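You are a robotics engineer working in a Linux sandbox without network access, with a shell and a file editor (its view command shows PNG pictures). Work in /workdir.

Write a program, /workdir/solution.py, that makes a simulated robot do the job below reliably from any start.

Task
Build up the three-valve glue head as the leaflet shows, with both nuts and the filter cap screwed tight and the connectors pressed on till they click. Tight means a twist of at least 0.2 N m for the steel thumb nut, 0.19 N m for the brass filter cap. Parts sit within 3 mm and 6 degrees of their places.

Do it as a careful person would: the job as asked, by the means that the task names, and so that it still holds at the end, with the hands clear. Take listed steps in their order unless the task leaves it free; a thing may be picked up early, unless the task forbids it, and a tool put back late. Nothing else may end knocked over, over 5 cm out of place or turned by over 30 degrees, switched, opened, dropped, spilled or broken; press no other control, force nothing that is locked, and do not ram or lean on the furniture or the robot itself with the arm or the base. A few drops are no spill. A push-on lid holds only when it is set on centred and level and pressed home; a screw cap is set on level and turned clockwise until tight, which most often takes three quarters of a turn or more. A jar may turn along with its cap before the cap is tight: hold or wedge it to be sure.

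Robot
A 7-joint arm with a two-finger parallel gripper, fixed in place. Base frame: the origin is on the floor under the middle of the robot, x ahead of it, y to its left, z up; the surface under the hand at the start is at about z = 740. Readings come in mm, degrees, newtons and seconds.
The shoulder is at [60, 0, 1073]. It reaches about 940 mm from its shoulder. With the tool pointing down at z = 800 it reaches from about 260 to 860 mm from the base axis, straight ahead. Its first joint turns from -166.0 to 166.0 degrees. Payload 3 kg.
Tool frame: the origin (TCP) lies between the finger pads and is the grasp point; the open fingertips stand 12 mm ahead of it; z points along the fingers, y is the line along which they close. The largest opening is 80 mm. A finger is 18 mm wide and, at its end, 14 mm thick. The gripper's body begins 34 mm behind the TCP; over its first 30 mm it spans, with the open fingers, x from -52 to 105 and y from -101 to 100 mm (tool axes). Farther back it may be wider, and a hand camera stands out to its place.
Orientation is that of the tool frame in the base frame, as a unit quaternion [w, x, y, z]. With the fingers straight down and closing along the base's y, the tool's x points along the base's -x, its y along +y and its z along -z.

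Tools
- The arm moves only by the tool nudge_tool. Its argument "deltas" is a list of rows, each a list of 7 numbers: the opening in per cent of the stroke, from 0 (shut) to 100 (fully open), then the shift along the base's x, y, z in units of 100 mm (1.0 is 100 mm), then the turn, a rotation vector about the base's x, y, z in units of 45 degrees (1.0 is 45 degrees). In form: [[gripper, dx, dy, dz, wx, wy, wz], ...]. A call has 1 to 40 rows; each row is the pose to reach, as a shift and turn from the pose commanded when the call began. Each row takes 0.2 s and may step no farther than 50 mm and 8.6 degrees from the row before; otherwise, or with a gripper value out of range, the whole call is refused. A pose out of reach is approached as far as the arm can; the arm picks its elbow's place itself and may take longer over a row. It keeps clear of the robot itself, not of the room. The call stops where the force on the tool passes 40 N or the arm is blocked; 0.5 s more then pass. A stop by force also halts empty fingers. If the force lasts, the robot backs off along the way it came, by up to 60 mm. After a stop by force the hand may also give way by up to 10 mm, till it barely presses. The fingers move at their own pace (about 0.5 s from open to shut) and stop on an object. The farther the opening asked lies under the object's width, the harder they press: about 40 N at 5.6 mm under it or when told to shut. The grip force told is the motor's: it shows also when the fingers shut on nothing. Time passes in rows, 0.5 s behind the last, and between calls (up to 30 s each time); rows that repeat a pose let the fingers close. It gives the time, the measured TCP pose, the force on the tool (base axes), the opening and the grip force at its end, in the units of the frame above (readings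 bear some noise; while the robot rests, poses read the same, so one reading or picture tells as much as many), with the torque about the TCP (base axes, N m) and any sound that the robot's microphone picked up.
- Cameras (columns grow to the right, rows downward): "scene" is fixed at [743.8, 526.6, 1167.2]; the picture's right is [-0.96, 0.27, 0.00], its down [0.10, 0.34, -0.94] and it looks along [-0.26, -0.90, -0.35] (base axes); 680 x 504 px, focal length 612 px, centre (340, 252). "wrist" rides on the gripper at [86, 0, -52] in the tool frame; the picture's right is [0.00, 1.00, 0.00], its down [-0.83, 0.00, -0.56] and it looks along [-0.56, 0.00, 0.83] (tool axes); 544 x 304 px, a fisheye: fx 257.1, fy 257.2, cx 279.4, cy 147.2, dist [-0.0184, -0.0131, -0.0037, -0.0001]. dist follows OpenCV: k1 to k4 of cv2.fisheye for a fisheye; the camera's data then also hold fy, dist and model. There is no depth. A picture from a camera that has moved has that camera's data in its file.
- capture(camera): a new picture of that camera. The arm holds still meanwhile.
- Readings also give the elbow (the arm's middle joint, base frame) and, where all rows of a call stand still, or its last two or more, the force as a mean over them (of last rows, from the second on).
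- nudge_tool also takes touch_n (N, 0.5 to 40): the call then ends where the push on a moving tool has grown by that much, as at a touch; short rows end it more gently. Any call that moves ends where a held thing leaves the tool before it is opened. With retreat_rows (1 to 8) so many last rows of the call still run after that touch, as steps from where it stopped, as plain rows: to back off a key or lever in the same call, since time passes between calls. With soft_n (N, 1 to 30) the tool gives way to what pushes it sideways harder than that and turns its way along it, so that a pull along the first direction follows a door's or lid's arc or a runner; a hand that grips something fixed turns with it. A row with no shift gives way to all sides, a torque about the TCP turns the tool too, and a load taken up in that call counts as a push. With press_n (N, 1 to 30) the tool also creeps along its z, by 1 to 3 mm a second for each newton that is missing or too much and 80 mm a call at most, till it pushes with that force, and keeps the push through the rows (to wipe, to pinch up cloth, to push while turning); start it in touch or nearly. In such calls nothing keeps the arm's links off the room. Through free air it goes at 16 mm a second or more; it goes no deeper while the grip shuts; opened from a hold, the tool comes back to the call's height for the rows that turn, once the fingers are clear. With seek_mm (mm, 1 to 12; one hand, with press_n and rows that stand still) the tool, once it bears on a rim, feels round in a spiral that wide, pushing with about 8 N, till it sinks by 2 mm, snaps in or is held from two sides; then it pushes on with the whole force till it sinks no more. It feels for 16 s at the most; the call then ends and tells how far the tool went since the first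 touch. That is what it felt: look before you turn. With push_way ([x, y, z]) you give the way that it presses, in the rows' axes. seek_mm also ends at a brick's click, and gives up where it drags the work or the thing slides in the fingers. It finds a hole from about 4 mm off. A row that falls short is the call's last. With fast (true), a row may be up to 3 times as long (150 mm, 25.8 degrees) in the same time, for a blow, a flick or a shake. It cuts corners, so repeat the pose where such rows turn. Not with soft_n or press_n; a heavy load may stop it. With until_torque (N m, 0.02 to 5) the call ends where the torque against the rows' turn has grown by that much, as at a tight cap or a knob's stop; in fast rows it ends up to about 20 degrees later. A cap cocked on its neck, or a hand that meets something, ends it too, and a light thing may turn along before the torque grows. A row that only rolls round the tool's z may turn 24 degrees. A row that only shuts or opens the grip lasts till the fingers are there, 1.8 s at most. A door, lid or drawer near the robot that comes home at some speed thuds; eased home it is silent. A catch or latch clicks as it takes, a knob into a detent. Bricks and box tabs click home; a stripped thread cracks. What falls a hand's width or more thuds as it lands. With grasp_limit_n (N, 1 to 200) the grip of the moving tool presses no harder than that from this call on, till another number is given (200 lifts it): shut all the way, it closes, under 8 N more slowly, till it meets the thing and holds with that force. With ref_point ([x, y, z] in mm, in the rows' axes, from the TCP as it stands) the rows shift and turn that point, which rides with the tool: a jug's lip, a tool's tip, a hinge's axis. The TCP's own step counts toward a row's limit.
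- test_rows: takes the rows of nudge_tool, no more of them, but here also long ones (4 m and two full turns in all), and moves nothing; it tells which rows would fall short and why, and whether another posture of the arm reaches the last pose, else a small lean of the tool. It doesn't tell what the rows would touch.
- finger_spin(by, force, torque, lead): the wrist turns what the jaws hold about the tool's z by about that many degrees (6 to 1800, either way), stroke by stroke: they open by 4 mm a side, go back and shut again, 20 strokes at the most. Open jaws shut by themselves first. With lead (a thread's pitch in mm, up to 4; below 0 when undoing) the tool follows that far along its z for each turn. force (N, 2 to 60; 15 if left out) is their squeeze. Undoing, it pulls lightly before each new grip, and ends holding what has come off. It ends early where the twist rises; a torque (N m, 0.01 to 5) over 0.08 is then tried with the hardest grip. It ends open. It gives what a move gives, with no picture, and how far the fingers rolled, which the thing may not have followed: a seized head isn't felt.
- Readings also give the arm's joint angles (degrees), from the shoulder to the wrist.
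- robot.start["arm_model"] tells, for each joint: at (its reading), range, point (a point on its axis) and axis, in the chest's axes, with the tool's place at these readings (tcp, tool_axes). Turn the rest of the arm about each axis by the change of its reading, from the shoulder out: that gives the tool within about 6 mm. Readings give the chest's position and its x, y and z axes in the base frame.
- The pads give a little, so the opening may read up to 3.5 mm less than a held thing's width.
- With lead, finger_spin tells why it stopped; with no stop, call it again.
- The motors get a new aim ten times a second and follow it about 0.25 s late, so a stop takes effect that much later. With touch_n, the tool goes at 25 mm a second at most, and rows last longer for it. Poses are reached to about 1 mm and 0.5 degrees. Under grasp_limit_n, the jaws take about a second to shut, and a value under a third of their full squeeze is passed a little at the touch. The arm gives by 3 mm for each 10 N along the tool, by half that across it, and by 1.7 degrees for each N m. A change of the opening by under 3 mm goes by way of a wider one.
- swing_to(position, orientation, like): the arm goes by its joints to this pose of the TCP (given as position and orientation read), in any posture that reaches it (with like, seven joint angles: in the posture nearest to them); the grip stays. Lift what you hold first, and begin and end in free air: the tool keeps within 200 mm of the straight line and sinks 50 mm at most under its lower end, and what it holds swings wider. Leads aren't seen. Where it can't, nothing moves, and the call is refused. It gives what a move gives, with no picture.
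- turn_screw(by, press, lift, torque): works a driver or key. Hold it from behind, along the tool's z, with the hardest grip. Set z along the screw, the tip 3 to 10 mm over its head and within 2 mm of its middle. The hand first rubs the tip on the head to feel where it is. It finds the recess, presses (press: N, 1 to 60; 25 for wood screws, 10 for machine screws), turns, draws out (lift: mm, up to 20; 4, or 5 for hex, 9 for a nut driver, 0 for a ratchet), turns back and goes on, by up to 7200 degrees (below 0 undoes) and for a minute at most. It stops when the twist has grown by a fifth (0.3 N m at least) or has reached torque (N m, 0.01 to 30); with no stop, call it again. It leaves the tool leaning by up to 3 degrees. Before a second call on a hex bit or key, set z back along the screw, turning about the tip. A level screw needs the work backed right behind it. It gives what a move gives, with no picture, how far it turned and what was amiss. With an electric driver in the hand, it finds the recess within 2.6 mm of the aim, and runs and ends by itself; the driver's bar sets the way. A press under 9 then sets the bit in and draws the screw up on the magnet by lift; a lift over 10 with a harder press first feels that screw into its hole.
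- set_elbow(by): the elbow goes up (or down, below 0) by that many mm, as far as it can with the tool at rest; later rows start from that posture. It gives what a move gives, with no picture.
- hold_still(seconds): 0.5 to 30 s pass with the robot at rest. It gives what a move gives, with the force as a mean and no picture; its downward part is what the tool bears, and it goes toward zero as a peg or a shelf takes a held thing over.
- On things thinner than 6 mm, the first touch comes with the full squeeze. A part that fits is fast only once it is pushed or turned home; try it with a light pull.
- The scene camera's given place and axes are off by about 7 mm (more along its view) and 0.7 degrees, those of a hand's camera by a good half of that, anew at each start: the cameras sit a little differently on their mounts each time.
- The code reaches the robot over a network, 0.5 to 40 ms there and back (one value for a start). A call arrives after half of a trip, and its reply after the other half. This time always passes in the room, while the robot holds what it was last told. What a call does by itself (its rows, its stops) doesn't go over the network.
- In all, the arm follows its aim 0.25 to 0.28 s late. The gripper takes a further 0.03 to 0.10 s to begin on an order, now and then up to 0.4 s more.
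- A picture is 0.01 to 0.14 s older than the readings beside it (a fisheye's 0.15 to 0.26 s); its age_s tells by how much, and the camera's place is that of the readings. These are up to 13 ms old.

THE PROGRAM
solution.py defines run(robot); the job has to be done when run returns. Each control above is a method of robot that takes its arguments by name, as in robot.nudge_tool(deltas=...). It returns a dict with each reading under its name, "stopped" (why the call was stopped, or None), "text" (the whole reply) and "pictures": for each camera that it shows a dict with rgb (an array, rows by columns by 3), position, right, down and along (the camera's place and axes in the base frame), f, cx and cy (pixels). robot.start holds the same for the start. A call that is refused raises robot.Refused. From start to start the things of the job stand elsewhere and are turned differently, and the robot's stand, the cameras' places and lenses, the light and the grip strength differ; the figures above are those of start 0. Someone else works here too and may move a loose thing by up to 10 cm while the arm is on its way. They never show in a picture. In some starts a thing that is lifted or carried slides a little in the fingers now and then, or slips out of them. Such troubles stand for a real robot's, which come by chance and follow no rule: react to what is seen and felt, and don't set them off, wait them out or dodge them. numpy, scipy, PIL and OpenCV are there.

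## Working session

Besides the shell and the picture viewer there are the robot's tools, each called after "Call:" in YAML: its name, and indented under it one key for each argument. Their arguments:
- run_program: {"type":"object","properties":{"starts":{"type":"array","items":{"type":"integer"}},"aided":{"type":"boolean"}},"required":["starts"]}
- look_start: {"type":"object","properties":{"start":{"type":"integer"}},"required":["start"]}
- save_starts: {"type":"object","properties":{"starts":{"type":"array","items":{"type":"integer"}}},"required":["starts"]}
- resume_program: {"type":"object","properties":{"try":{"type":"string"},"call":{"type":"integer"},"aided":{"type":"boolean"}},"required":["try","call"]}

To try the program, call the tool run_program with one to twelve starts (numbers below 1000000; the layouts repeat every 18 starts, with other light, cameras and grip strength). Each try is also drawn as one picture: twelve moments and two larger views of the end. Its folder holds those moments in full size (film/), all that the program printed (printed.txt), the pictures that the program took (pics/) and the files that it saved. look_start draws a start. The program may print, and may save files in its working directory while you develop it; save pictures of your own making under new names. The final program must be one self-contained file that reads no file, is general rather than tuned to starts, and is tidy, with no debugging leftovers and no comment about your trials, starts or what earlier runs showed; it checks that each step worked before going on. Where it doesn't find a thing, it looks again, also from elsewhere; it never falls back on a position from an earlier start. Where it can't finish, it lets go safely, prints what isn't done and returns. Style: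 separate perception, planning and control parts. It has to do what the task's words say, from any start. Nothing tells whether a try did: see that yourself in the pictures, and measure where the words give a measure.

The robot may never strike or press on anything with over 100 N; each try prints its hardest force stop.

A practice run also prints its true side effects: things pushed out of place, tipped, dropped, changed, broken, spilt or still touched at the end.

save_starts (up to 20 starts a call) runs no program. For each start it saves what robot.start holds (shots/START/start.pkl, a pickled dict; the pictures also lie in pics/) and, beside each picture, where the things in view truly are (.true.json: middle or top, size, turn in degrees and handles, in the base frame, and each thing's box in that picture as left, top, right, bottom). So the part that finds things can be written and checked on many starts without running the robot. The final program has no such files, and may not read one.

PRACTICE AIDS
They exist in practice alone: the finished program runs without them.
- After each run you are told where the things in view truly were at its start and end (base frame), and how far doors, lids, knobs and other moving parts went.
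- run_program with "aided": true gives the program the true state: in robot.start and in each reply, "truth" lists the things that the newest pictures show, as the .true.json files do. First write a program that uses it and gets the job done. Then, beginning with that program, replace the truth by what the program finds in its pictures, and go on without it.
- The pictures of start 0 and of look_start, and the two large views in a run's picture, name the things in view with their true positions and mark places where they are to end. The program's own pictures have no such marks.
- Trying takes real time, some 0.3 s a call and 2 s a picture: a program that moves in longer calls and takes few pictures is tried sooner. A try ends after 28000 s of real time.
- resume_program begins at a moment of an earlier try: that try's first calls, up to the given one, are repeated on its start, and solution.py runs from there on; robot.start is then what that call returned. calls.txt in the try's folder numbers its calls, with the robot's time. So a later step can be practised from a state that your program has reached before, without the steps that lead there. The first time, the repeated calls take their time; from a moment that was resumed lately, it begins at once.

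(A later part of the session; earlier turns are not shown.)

Call:
run_program:
  starts: [59,60,61,62,63,64,65,66]
  aided: false

```text
start 59: the program ran to its end; ended at 1416 s after 1015 calls; force stops 0; side effects: none; picture: runs/035_start59/film.png
truly, at the start (base frame, mm): small blue seal middle [716.0, 348.0, 744.0], turned -144.0 degrees; plunger needle middle [551.0, 320.0, 769.0], turned -127.0 degrees; core tube middle [490.0, 155.0, 766.0], turned -81.0 degrees; black valve coil middle [674.0, -131.0, 757.0], turned -28.0 degrees; small blue seal middle [491.0, -12.0, 744.0], turned 91.0 degrees; plunger needle middle [523.0, 285.0, 769.0], turned -127.0 degrees; core tube middle [723.0, 476.0, 766.0], turned -41.0 degrees; black valve coil middle [547.0, -196.0, 757.0], turned -31.0 degrees; small blue seal middle [727.0, -31.0, 744.0], turned 149.0 degrees; plunger needle middle [496.0, 249.0, 769.0], turned -127.0 degrees; core tube middle [512.0, 455.0, 766.0], turned -160.0 degrees; black valve coil middle [462.0, -101.0, 757.0], turned -85.0 degrees; red clamp bar middle [704.0, 208.0, 745.0], turned -34.0 degrees; short filter screen middle [758.0, -227.0, 763.0], turned 179.0 degrees; grey connector middle [676.0, -48.0, 752.0], turned -166.0 degrees; grey connector middle [429.0, 56.0, 752.0], turned 85.0 degrees
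truly, at the end (base frame, mm): small blue seal middle [590.0, 177.0, 800.0], turned -139.0 degrees; black valve coil middle [577.0, 113.0, 827.0], turned -88.0 degrees; core tube middle [590.0, 48.0, 829.0], turned -39.0 degrees; black valve coil middle [578.0, 48.0, 827.0], turned -90.0 degrees; small blue seal middle [591.0, 112.0, 800.0], turned 157.0 degrees; core tube middle [590.0, 177.0, 829.0], turned 175.0 degrees; black valve coil middle [578.0, 177.0, 827.0], turned -91.0 degrees; red clamp bar middle [590.0, 111.0, 849.0], turned -90.0 degrees; grey connector middle [555.0, 177.0, 832.0], turned -90.0 degrees; grey connector middle [554.0, 112.0, 832.0], turned -88.0 degrees; grey connector middle [555.0, 48.0, 832.0], turned -90.0 degrees; steel thumb nut middle [590.0, 80.0, 861.0], turned 175.0 degrees; steel thumb nut middle [590.0, 145.0, 861.0], turned 55.0 degrees; brass filter cap middle [590.0, -20.0, 817.0], turned 101.0 degrees; needle holder middle [524.0, 284.0, 754.0], turned -127.0 degrees; leaflet middle [908.0, 198.0, 873.0], turned -89.0 degrees
valve coil 2: it does not sit right
clamp bar: the part slipped out of the fingers
The glue head is built up.

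start 60: the program ran to its end; ended at 1298 s after 933 calls; force stops 1, the hardest at 40 N; side effects: none; picture: runs/035_start60/film.png
truly, at the start (base frame, mm): small blue seal middle [477.0, 323.0, 744.0], turned -19.0 degrees; plunger needle middle [737.0, 390.0, 769.0], turned -99.0 degrees; core tube middle [424.0, 55.0, 766.0], turned 25.0 degrees; black valve coil middle [467.0, -380.0, 757.0], turned 128.0 degrees; small blue seal middle [439.0, 135.0, 744.0], turned -52.0 degrees; plunger needle middle [729.0, 345.0, 769.0], turned -99.0 degrees; core tube middle [642.0, 250.0, 766.0], turned 162.0 degrees; black valve coil middle [693.0, -237.0, 757.0], turned 0.0 degrees; small blue seal middle [595.0, 357.0, 744.0], turned -38.0 degrees; plunger needle middle [722.0, 301.0, 769.0], turned -99.0 degrees; core tube middle [792.0, 299.0, 766.0], turned -110.0 degrees; black valve coil middle [553.0, -124.0, 757.0], turned -85.0 degrees; red clamp bar middle [742.0, 135.0, 745.0], turned -86.0 degrees; short filter screen middle [490.0, 97.0, 763.0], turned -155.0 degrees; grey connector middle [708.0, -39.0, 752.0], turned 104.0 degrees; grey connector middle [464.0, -150.0, 752.0], turned -51.0 degrees
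truly, at the end (base frame, mm): small blue seal middle [590.0, 112.0, 800.0], turned -54.0 degrees; black valve coil middle [577.0, 112.0, 827.0], turned -90.0 degrees; core tube middle [590.0, 177.0, 829.0], turned 155.0 degrees; black valve coil middle [577.0, 48.0, 827.0], turned -90.0 degrees; small blue seal middle [591.0, 177.0, 800.0], turned -39.0 degrees; core tube middle [590.0, 48.0, 829.0], turned -105.0 degrees; black valve coil middle [577.0, 176.0, 827.0], turned -90.0 degrees; red clamp bar middle [591.0, 112.0, 849.0], turned -90.0 degrees; grey connector middle [554.0, 48.0, 832.0], turned -90.0 degrees; grey connector middle [554.0, 176.0, 832.0], turned -89.0 degrees; grey connector middle [554.0, 112.0, 832.0], turned -90.0 degrees; steel thumb nut middle [590.0, 80.0, 861.0], turned 1.0 degrees; steel thumb nut middle [590.0, 145.0, 861.0], turned -37.0 degrees; brass filter cap middle [590.0, -20.0, 817.0], turned -72.0 degrees; leaflet middle [917.0, -13.0, 873.0], turned -86.0 degrees
connector 1: it is not to be seen where it was
connector 2: it has slid in the fingers
connector 3: it has slid in the fingers
connector 3: it does not go onto its seat
The glue head is built up.

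start 61: the program ran to its end; ended at 1145 s after 801 calls; force stops 0; side effects: none; picture: runs/035_start61/film.png
truly, at the start (base frame, mm): small blue seal middle [503.0, 70.0, 744.0], turned 107.0 degrees; plunger needle middle [563.0, 399.0, 769.0], turned -67.0 degrees; core tube middle [765.0, 407.0, 766.0], turned -110.0 degrees; black valve coil middle [470.0, -88.0, 757.0], turned -121.0 degrees; small blue seal middle [704.0, 112.0, 744.0], turned -47.0 degrees; plunger needle middle [580.0, 357.0, 769.0], turned -67.0 degrees; core tube middle [417.0, 107.0, 766.0], turned -2.0 degrees; black valve coil middle [605.0, -371.0, 757.0], turned -57.0 degrees; small blue seal middle [488.0, 265.0, 744.0], turned 15.0 degrees; plunger needle middle [598.0, 316.0, 769.0], turned -67.0 degrees; core tube middle [604.0, 496.0, 766.0], turned 147.0 degrees; black valve coil middle [723.0, -25.0, 757.0], turned 162.0 degrees; red clamp bar middle [449.0, 5.0, 745.0], turned -10.0 degrees; short filter screen middle [653.0, 134.0, 763.0], turned -171.0 degrees; grey connector middle [644.0, -115.0, 752.0], turned -91.0 degrees; grey connector middle [679.0, -256.0, 752.0], turned 133.0 degrees
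truly, at the end (base frame, mm): core tube middle [589.0, 47.0, 829.0], turned -104.0 degrees; black valve coil middle [578.0, 177.0, 827.0], turned -90.0 degrees; black valve coil middle [577.0, 47.0, 827.0], turned -90.0 degrees; small blue seal middle [590.0, 177.0, 800.0], turned 35.0 degrees; black valve coil middle [577.0, 112.0, 827.0], turned -92.0 degrees; red clamp bar middle [590.0, 111.0, 849.0], turned 90.0 degrees; grey connector middle [555.0, 177.0, 832.0], turned -90.0 degrees; grey connector middle [554.0, 113.0, 832.0], turned -92.0 degrees; grey connector middle [554.0, 47.0, 832.0], turned -89.0 degrees; steel thumb nut middle [590.0, 80.0, 861.0], turned 60.0 degrees; steel thumb nut middle [590.0, 145.0, 861.0], turned 91.0 degrees; brass filter cap middle [590.0, -20.0, 817.0], turned 55.0 degrees; leaflet middle [875.0, 73.0, 873.0], turned -90.0 degrees
The glue head is built up.

start 62: the program ran to its end; ended at 1391 s after 971 calls; force stops 0; side effects: none; picture: runs/035_start62/film.png
truly, at the start (base frame, mm): small blue seal middle [517.0, -94.0, 744.0], turned -5.0 degrees; plunger needle middle [644.0, 253.0, 769.0], turned -101.0 degrees; core tube middle [879.0, 229.0, 766.0], turned -170.0 degrees; black valve coil middle [488.0, -254.0, 757.0], turned 62.0 degrees; small blue seal middle [556.0, 156.0, 744.0], turned 113.0 degrees; plunger needle middle [635.0, 208.0, 769.0], turned -101.0 degrees; core tube middle [762.0, -10.0, 766.0], turned 33.0 degrees; black valve coil middle [774.0, -326.0, 757.0], turned -76.0 degrees; small blue seal middle [441.0, 236.0, 744.0], turned 116.0 degrees; plunger needle middle [627.0, 164.0, 769.0], turned -101.0 degrees; core tube middle [356.0, 47.0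, 766.0], turned -2.0 degrees; black valve coil middle [573.0, -385.0, 757.0], turned 144.0 degrees; red clamp bar middle [722.0, 113.0, 745.0], turned -92.0 degrees; short filter screen middle [561.0, -280.0, 763.0], turned 25.0 degrees; grey connector middle [638.0, -416.0, 752.0], turned -63.0 degrees; grey connector middle [827.0, -390.0, 752.0], turned -92.0 degrees
truly, at the end (base frame, mm): black valve coil middle [577.0, -38.0, 827.0], turned -90.0 degrees; black valve coil middle [577.0, -103.0, 827.0], turned -91.0 degrees; small blue seal middle [590.0, 27.0, 800.0], turned 127.0 degrees; black valve coil middle [577.0, 28.0, 827.0], turned -90.0 degrees; red clamp bar middle [590.0, -38.0, 849.0], turned -90.0 degrees; grey connector middle [554.0, 28.0, 832.0], turned -90.0 degrees; grey connector middle [554.0, -103.0, 832.0], turned -90.0 degrees; grey connector middle [554.0, -38.0, 832.0], turned -90.0 degrees; steel thumb nut middle [590.0, -5.0, 861.0], turned -61.0 degrees; steel thumb nut middle [590.0, -70.0, 861.0], turned -136.0 degrees; brass filter cap middle [590.0, -170.0, 817.0], turned -28.0 degrees; leaflet middle [912.0, -25.0, 873.0], turned -90.0 degrees
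core tube 2: it has slid in the fingers
valve coil 1: it has slid in the fingers
thumb nut 1: the part slipped out of the fingers
connector 1: it has slid in the fingers
connector 2: it has slid in the fingers
The glue head is built up.

start 63: the program ran to its end; ended at 1314 s after 933 calls; force stops 0; side effects: none; picture: runs/035_start63/film.png
truly, at the start (base frame, mm): small blue seal middle [426.0, 292.0, 744.0], turned 148.0 degrees; plunger needle middle [588.0, 329.0, 769.0], turned -82.0 degrees; core tube middle [663.0, 79.0, 766.0], turned -101.0 degrees; black valve coil middle [378.0, -81.0, 757.0], turned -129.0 degrees; small blue seal middle [695.0, 374.0, 744.0], turned -151.0 degrees; plunger needle middle [594.0, 285.0, 769.0], turned -82.0 degrees; core tube middle [485.0, 209.0, 766.0], turned -103.0 degrees; black valve coil middle [475.0, -138.0, 757.0], turned -90.0 degrees; small blue seal middle [445.0, 54.0, 744.0], turned 180.0 degrees; plunger needle middle [601.0, 240.0, 769.0], turned -82.0 degrees; core tube middle [703.0, 295.0, 766.0], turned 77.0 degrees; black valve coil middle [605.0, -229.0, 757.0], turned 69.0 degrees; red clamp bar middle [710.0, -107.0, 745.0], turned 83.0 degrees; short filter screen middle [542.0, -46.0, 763.0], turned 161.0 degrees; grey connector middle [656.0, -95.0, 752.0], turned 90.0 degrees; grey connector middle [418.0, -264.0, 752.0], turned -55.0 degrees
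truly, at the end (base frame, mm): small blue seal middle [591.0, 77.0, 800.0], turned 124.0 degrees; core tube middle [589.0, -52.0, 829.0], turned -121.0 degrees; black valve coil middle [577.0, 77.0, 827.0], turned -90.0 degrees; black valve coil middle [577.0, -52.0, 827.0], turned -91.0 degrees; core tube middle [590.0, 76.0, 829.0], turned 61.0 degrees; black valve coil middle [577.0, 13.0, 827.0], turned -89.0 degrees; red clamp bar middle [590.0, 12.0, 849.0], turned 90.0 degrees; grey connector middle [554.0, -52.0, 832.0], turned -89.0 degrees; grey connector middle [554.0, 12.0, 832.0], turned -89.0 degrees; grey connector middle [554.0, 77.0, 832.0], turned -91.0 degrees; steel thumb nut middle [590.0, 45.0, 861.0], turned -61.0 degrees; steel thumb nut middle [590.0, -20.0, 861.0], turned -41.0 degrees; brass filter cap middle [590.0, -120.0, 817.0], turned -121.0 degrees; leaflet middle [874.0, -84.0, 873.0], turned -85.0 degrees
seal 1: it is not to be seen where it was
The glue head is built up.

start 64: the program ran to its end; ended at 2123 s after 1442 calls; force stops 2, the hardest at 40 N; side effects: gh nut1 on the floor; picture: runs/035_start64/film.png
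truly, at the start (base frame, mm): small blue seal middle [466.0, 154.0, 744.0], turned 49.0 degrees; plunger needle middle [696.0, 226.0, 769.0], turned -95.0 degrees; core tube middle [797.0, 316.0, 766.0], turned 46.0 degrees; black valve coil middle [541.0, -225.0, 757.0], turned -18.0 degrees; small blue seal middle [572.0, 297.0, 744.0], turned 174.0 degrees; plunger needle middle [693.0, 181.0, 769.0], turned -95.0 degrees; core tube middle [671.0, 6.0, 766.0], turned -164.0 degrees; black valve coil middle [647.0, -434.0, 757.0], turned 98.0 degrees; small blue seal middle [753.0, 114.0, 744.0], turned -44.0 degrees; plunger needle middle [689.0, 136.0, 769.0], turned -95.0 degrees; core tube middle [481.0, 415.0, 766.0], turned -11.0 degrees; black valve coil middle [884.0, -259.0, 757.0], turned -165.0 degrees; red clamp bar middle [713.0, -150.0, 745.0], turned 117.0 degrees; short filter screen middle [517.0, -8.0, 763.0], turned 144.0 degrees; grey connector middle [604.0, -294.0, 752.0], turned 166.0 degrees; grey connector middle [742.0, 7.0, 752.0], turned 158.0 degrees
truly, at the end (base frame, mm): small blue seal middle [590.0, -52.0, 800.0], turned -58.0 degrees; black valve coil middle [577.0, 12.0, 827.0], turned -90.0 degrees; small blue seal middle [590.0, 77.0, 800.0], turned 167.0 degrees; black valve coil middle [576.0, 78.0, 827.0], turned -96.0 degrees; small blue seal middle [590.0, 12.0, 800.0], turned -14.0 degrees; black valve coil middle [576.0, -52.0, 827.0], turned -90.0 degrees; red clamp bar middle [590.0, 12.0, 849.0], turned 91.0 degrees; short filter screen middle [516.0, -9.0, 763.0], turned 152.0 degrees; grey connector middle [604.0, -294.0, 752.0], turned 166.0 degrees; grey connector middle [742.0, 7.0, 752.0], turned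 158.0 degrees; grey connector middle [450.0, -346.0, 752.0], turned -80.0 degrees; steel thumb nut middle [590.0, 45.0, 861.0], turned 92.0 degrees; brass filter cap middle [570.0, -394.0, 761.0], turned -31.0 degrees
seal 3: it is not to be seen where it was
thumb nut 1: the part slipped out of the fingers
thumb nut 1: it is not to be seen on its seat
thumb nut 2: none is in sight
thumb nut 2: none is in sight
thumb nut 2: none is in sight
thumb nut 2: none is in sight
thumb nut 2: none is in sight
thumb nut 2: none is in sight
thumb nut 2: none is in sight
thumb nut 2: none is in sight
thumb nut 2: none is in sight
thumb nut 2: none is in sight
thumb nut 2: none is in sight
thumb nut 2: none is in sight
thumb nut 2: none is in sight
thumb nut 2: none is in sight
thumb nut 2: none is in sight
thumb nut 2: none is in sight
thumb nut 2: none is in sight
thumb nut 2: none is in sight
thumb nut 2: none is in sight
thumb nut 2: none is in sight
thumb nut 2: none is in sight
thumb nut 2: none is in sight
thumb nut 2: none is in sight
thumb nut 2: none is in sight
Giving up: thumb nut 2 could not be fitted.
Not fitted: thumb nut 2, connector 1, connector 2, connector 3, filter screen, filter cap.

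start 65: the program ran to its end; ended at 1377 s after 986 calls; force stops 0; side effects: none; picture: runs/035_start65/film.png
truly, at the start (base frame, mm): small blue seal middle [897.0, 131.0, 744.0], turned 98.0 degrees; plunger needle middle [622.0, 232.0, 769.0], turned -113.0 degrees; core tube middle [744.0, 36.0, 766.0], turned 74.0 degrees; black valve coil middle [361.0, -352.0, 757.0], turned -89.0 degrees; small blue seal middle [419.0, 137.0, 744.0], turned -132.0 degrees; plunger needle middle [605.0, 190.0, 769.0], turned -113.0 degrees; core tube middle [717.0, -83.0, 766.0], turned 179.0 degrees; black valve coil middle [469.0, -254.0, 757.0], turned -91.0 degrees; small blue seal middle [780.0, 112.0, 744.0], turned 134.0 degrees; plunger needle middle [587.0, 149.0, 769.0], turned -113.0 degrees; core tube middle [500.0, -191.0, 766.0], turned -82.0 degrees; black valve coil middle [626.0, -580.0, 757.0], turned -129.0 degrees; red clamp bar middle [708.0, 225.0, 745.0], turned 111.0 degrees; short filter screen middle [489.0, -72.0, 763.0], turned 151.0 degrees; grey connector middle [646.0, 73.0, 752.0], turned 180.0 degrees; grey connector middle [743.0, -184.0, 752.0], turned 56.0 degrees
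truly, at the end (base frame, mm): small blue seal middle [590.0, -153.0, 800.0], turned -91.0 degrees; core tube middle [591.0, -88.0, 829.0], turned 62.0 degrees; black valve coil middle [578.0, -23.0, 827.0], turned -90.0 degrees; small blue seal middle [591.0, -88.0, 800.0], turned -152.0 degrees; core tube middle [590.0, -23.0, 829.0], turned -177.0 degrees; black valve coil middle [578.0, -88.0, 827.0], turned -90.0 degrees; small blue seal middle [590.0, -23.0, 800.0], turned 159.0 degrees; core tube middle [590.0, -154.0, 829.0], turned -62.0 degrees; black valve coil middle [577.0, -155.0, 827.0], turned -89.0 degrees; red clamp bar middle [590.0, -88.0, 849.0], turned 90.0 degrees; grey connector middle [554.0, -155.0, 832.0], turned -89.0 degrees; grey connector middle [555.0, -88.0, 832.0], turned -90.0 degrees; grey connector middle [555.0, -23.0, 832.0], turned -90.0 degrees; steel thumb nut middle [590.0, -55.0, 861.0], turned -68.0 degrees; steel thumb nut middle [590.0, -120.0, 861.0], turned -94.0 degrees; brass filter cap middle [590.0, -220.0, 817.0], turned 110.0 degrees
plunger needle 3: it has slid in the fingers
thumb nut 2: it is not to be seen where it was
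The glue head is built up.

start 66: the program ran to its end; ended at 1354 s after 942 calls; force stops 0; side effects: none; picture: runs/035_start66/film.png
truly, at the start (base frame, mm): small blue seal middle [785.0, -258.0, 744.0], turned -169.0 degrees; plunger needle middle [709.0, -128.0, 769.0], turned -98.0 degrees; core tube middle [728.0, -37.0, 766.0], turned -30.0 degrees; black valve coil middle [495.0, -434.0, 757.0], turned 108.0 degrees; small blue seal middle [544.0, -155.0, 744.0], turned -10.0 degrees; plunger needle middle [703.0, -173.0, 769.0], turned -98.0 degrees; core tube middle [494.0, -88.0, 766.0], turned -66.0 degrees; black valve coil middle [313.0, -634.0, 757.0], turned -87.0 degrees; small blue seal middle [842.0, -355.0, 744.0], turned -96.0 degrees; plunger needle middle [697.0, -217.0, 769.0], turned -98.0 degrees; core tube middle [423.0, -171.0, 766.0], turned -118.0 degrees; black valve coil middle [201.0, -535.0, 757.0], turned -14.0 degrees; red clamp bar middle [639.0, -393.0, 745.0], turned -127.0 degrees; short filter screen middle [583.0, -498.0, 763.0], turned 127.0 degrees; grey connector middle [411.0, -582.0, 752.0], turned -76.0 degrees; grey connector middle [351.0, -751.0, 752.0], turned 172.0 degrees
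truly, at the end (base frame, mm): core tube middle [542.0, -292.0, 829.0], turned -61.0 degrees; black valve coil middle [487.0, -329.0, 827.0], turned -135.0 degrees; small blue seal middle [542.0, -293.0, 800.0], turned -16.0 degrees; black valve coil middle [532.0, -283.0, 827.0], turned -135.0 degrees; black valve coil middle [440.0, -375.0, 827.0], turned -135.0 degrees; red clamp bar middle [496.0, -338.0, 849.0], turned -136.0 degrees; grey connector middle [516.0, -267.0, 832.0], turned -135.0 degrees; grey connector middle [424.0, -359.0, 832.0], turned -135.0 degrees; grey connector middle [471.0, -313.0, 832.0], turned -135.0 degrees; steel thumb nut middle [473.0, -361.0, 861.0], turned 27.0 degrees; steel thumb nut middle [519.0, -315.0, 861.0], turned -77.0 degrees; brass filter cap middle [403.0, -431.0, 817.0], turned -24.0 degrees; leaflet middle [700.0, -585.0, 873.0], turned -133.0 degrees
plunger needle 2: it has slid in the fingers
valve coil 2: the part slipped out of the fingers
valve coil 2: it does not sit right
The glue head is built up.
```

```bash
cd /workdir/runs/035_start64; ls; ls pics | wc -l; ls pics | sed -n '100,140p' | tr '\n' ' '; head -3 calls.txt; grep -n capture calls.txt | sed -n '58,90p' | awk '{printf "%s@%s ", $1,$2}'; cmp /workdir/solution.py /workdir/dev/full.py && echo same
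```

```text
calls.txt
film
film.png
pics
printed.txt
solution.py
726
1083_wrist.png 1087_wrist.json 1087_wrist.png 1090_wrist.json 1090_wrist.png 1093_wrist.json 1093_wrist.png 1096_wrist.json 1096_wrist.png 1099_wrist.json 1099_wrist.png 1102_wrist.json 1102_wrist.png 1105_wrist.json 1105_wrist.png 1108_wrist.json 1108_wrist.png 1111_wrist.json 1111_wrist.png 1114_wrist.json 1114_wrist.png 1117_wrist.json 1117_wrist.png 111_wrist.json 111_wrist.png 1120_wrist.json 1120_wrist.png 1123_wrist.json 1123_wrist.png 1126_wrist.json 1126_wrist.png 1129_wrist.json 1129_wrist.png 1132_wrist.json 1132_wrist.png 1135_wrist.json 1135_wrist.png 1139_wrist.json 1139_wrist.png 1142_wrist.json 1142_wrist.png 1 1.9 s nudge_tool
2 1.9 s capture
3 3.8 s nudge_tool
342:342@496.8 345:345@499.4 350:350@509.4 362:362@525.0 370:370@536.2 374:374@541.0 387:387@557.5 390:390@560.3 393:393@562.9 396:396@567.1 399:399@569.8 402:402@572.6 405:405@583.9 408:408@586.5 411:411@589.2 414:414@591.8 417:417@594.5 420:420@596.9 423:423@599.5 426:426@602.0 429:429@611.7 432:432@615.4 435:435@618.0 438:438@628.3 441:441@630.3 444:444@633.7 448:448@646.6 455:455@658.8 479:479@692.0 482:482@693.5 485:485@696.3 488:488@698.9 491:491@700.3 same
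```

View /workdir/runs/035_start64/film.png

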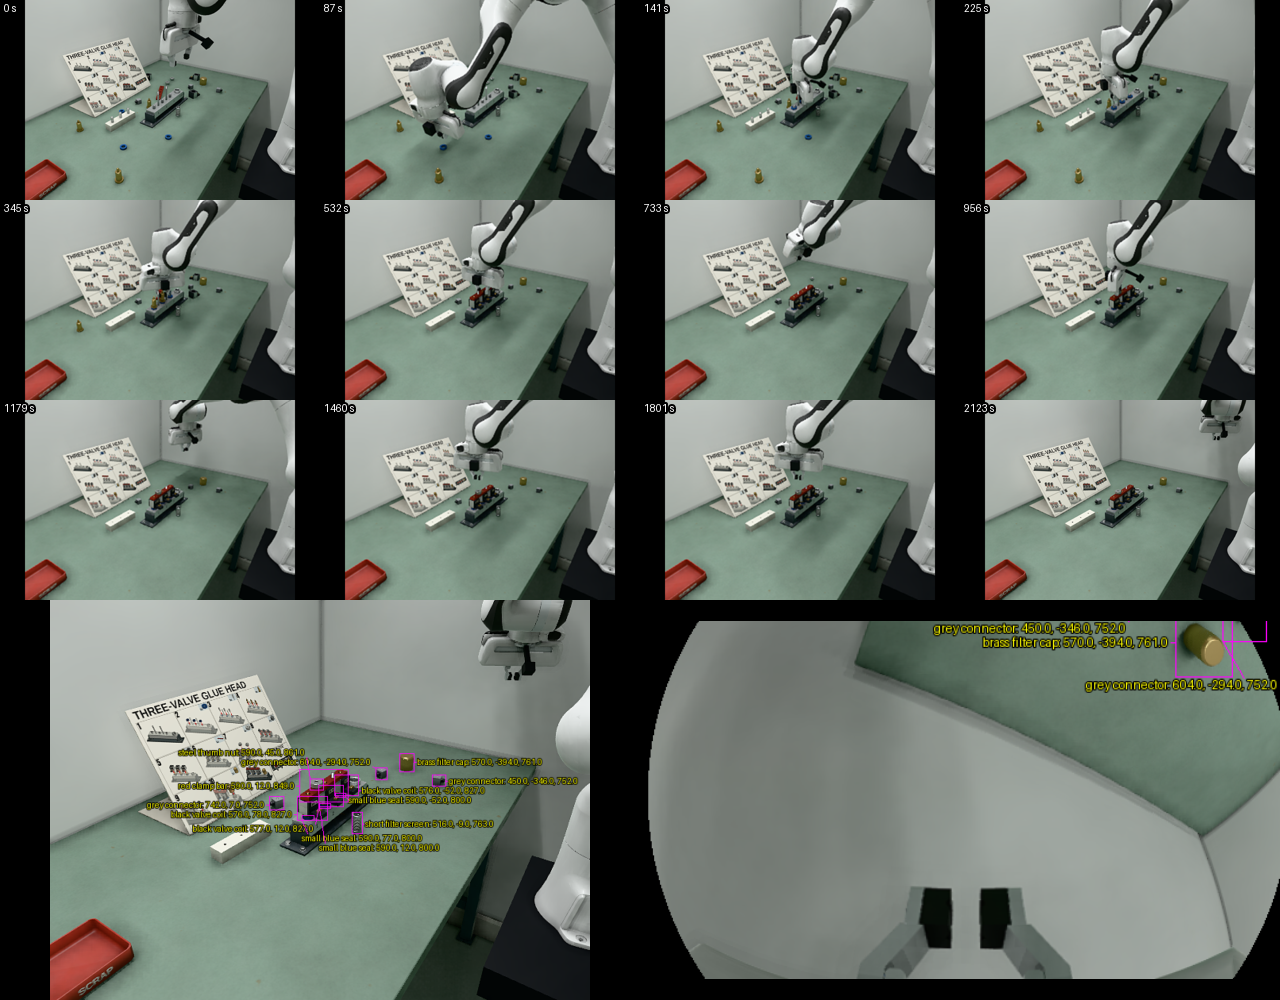

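```bash
cd /workdir; ls; ls dev | head -150; wc -l dev/p*.py; ls runs | tail -20
```

```text
dev
pics
runs
shots
solution.py
start0
view
B0.pkl
B1.pkl
__pycache__
bak
base.py
build.sh
cal0.py
cal1.py
cal2.py
col0.py
crop.py
d_drop.py
d_head.py
d_run.py
drop.json
e1.py
e2.py
e3.py
e4.py
ed1.py
ed2.py
ed3.py
ed4.py
ed5.py
ed6.py
ed7.py
ed8.py
edit.py
fit0.py
full.py
geo.py
lg.sh
model0.py
mont.py
o1.txt
o2.txt
p1_core.py
p2_kit.py
p3_view.py
p3b_find.py
p4_bench.py
p5_plan.py
p5b_grasp.py
p6_arm.py
p7_job.py
slides.pkl
t1.py
t10.py
t11.py
t12.py
t13.py
t14.py
t15.py
t16.py
t17.py
t18.py
t19.py
t2.py
t20.py
t21.py
t22.py
t23.py
t24.py
t25.py
t26.py
t27.py
t28.py
t29.py
t3.py
t30.py
t31.py
t32.py
t33.py
t34.py
t35.py
t36.py
t37.py
t38.py
t39.py
t4.py
t40.py
t41.py
t42.py
t43.py
t44.py
t45.py
t46.py
t47.py
t48.py
t49.py
t5.py
t50.py
t51.out
t51.py
t52.py
t53.py
t54.py
t55.py
t56.py
t57.py
t58.py
t59.py
t6.py
t60.py
t61.py
t62.py
t63.py
t64.py
t65.py
t66.py
t67.py
t68.py
t69.py
t7.py
t70.py
t8.py
t9.py
vw.py
x0.npy
x1.py
x_arm.py
x_head.py
x_survey.py
   244 dev/p1_core.py
   153 dev/p2_kit.py
   267 dev/p3_view.py
   223 dev/p3b_find.py
   343 dev/p4_bench.py
   207 dev/p5_plan.py
   331 dev/p5b_grasp.py
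   150 dev/p6_arm.py
   593 dev/p7_job.py
  2511 total
033_start46
033_start48
033_start49
033_start50
034_start51
034_start52
034_start53
034_start54
034_start55
034_start56
034_start57
034_start58
035_start59
035_start60
035_start61
035_start62
035_start63
035_start64
035_start65
035_start66
```

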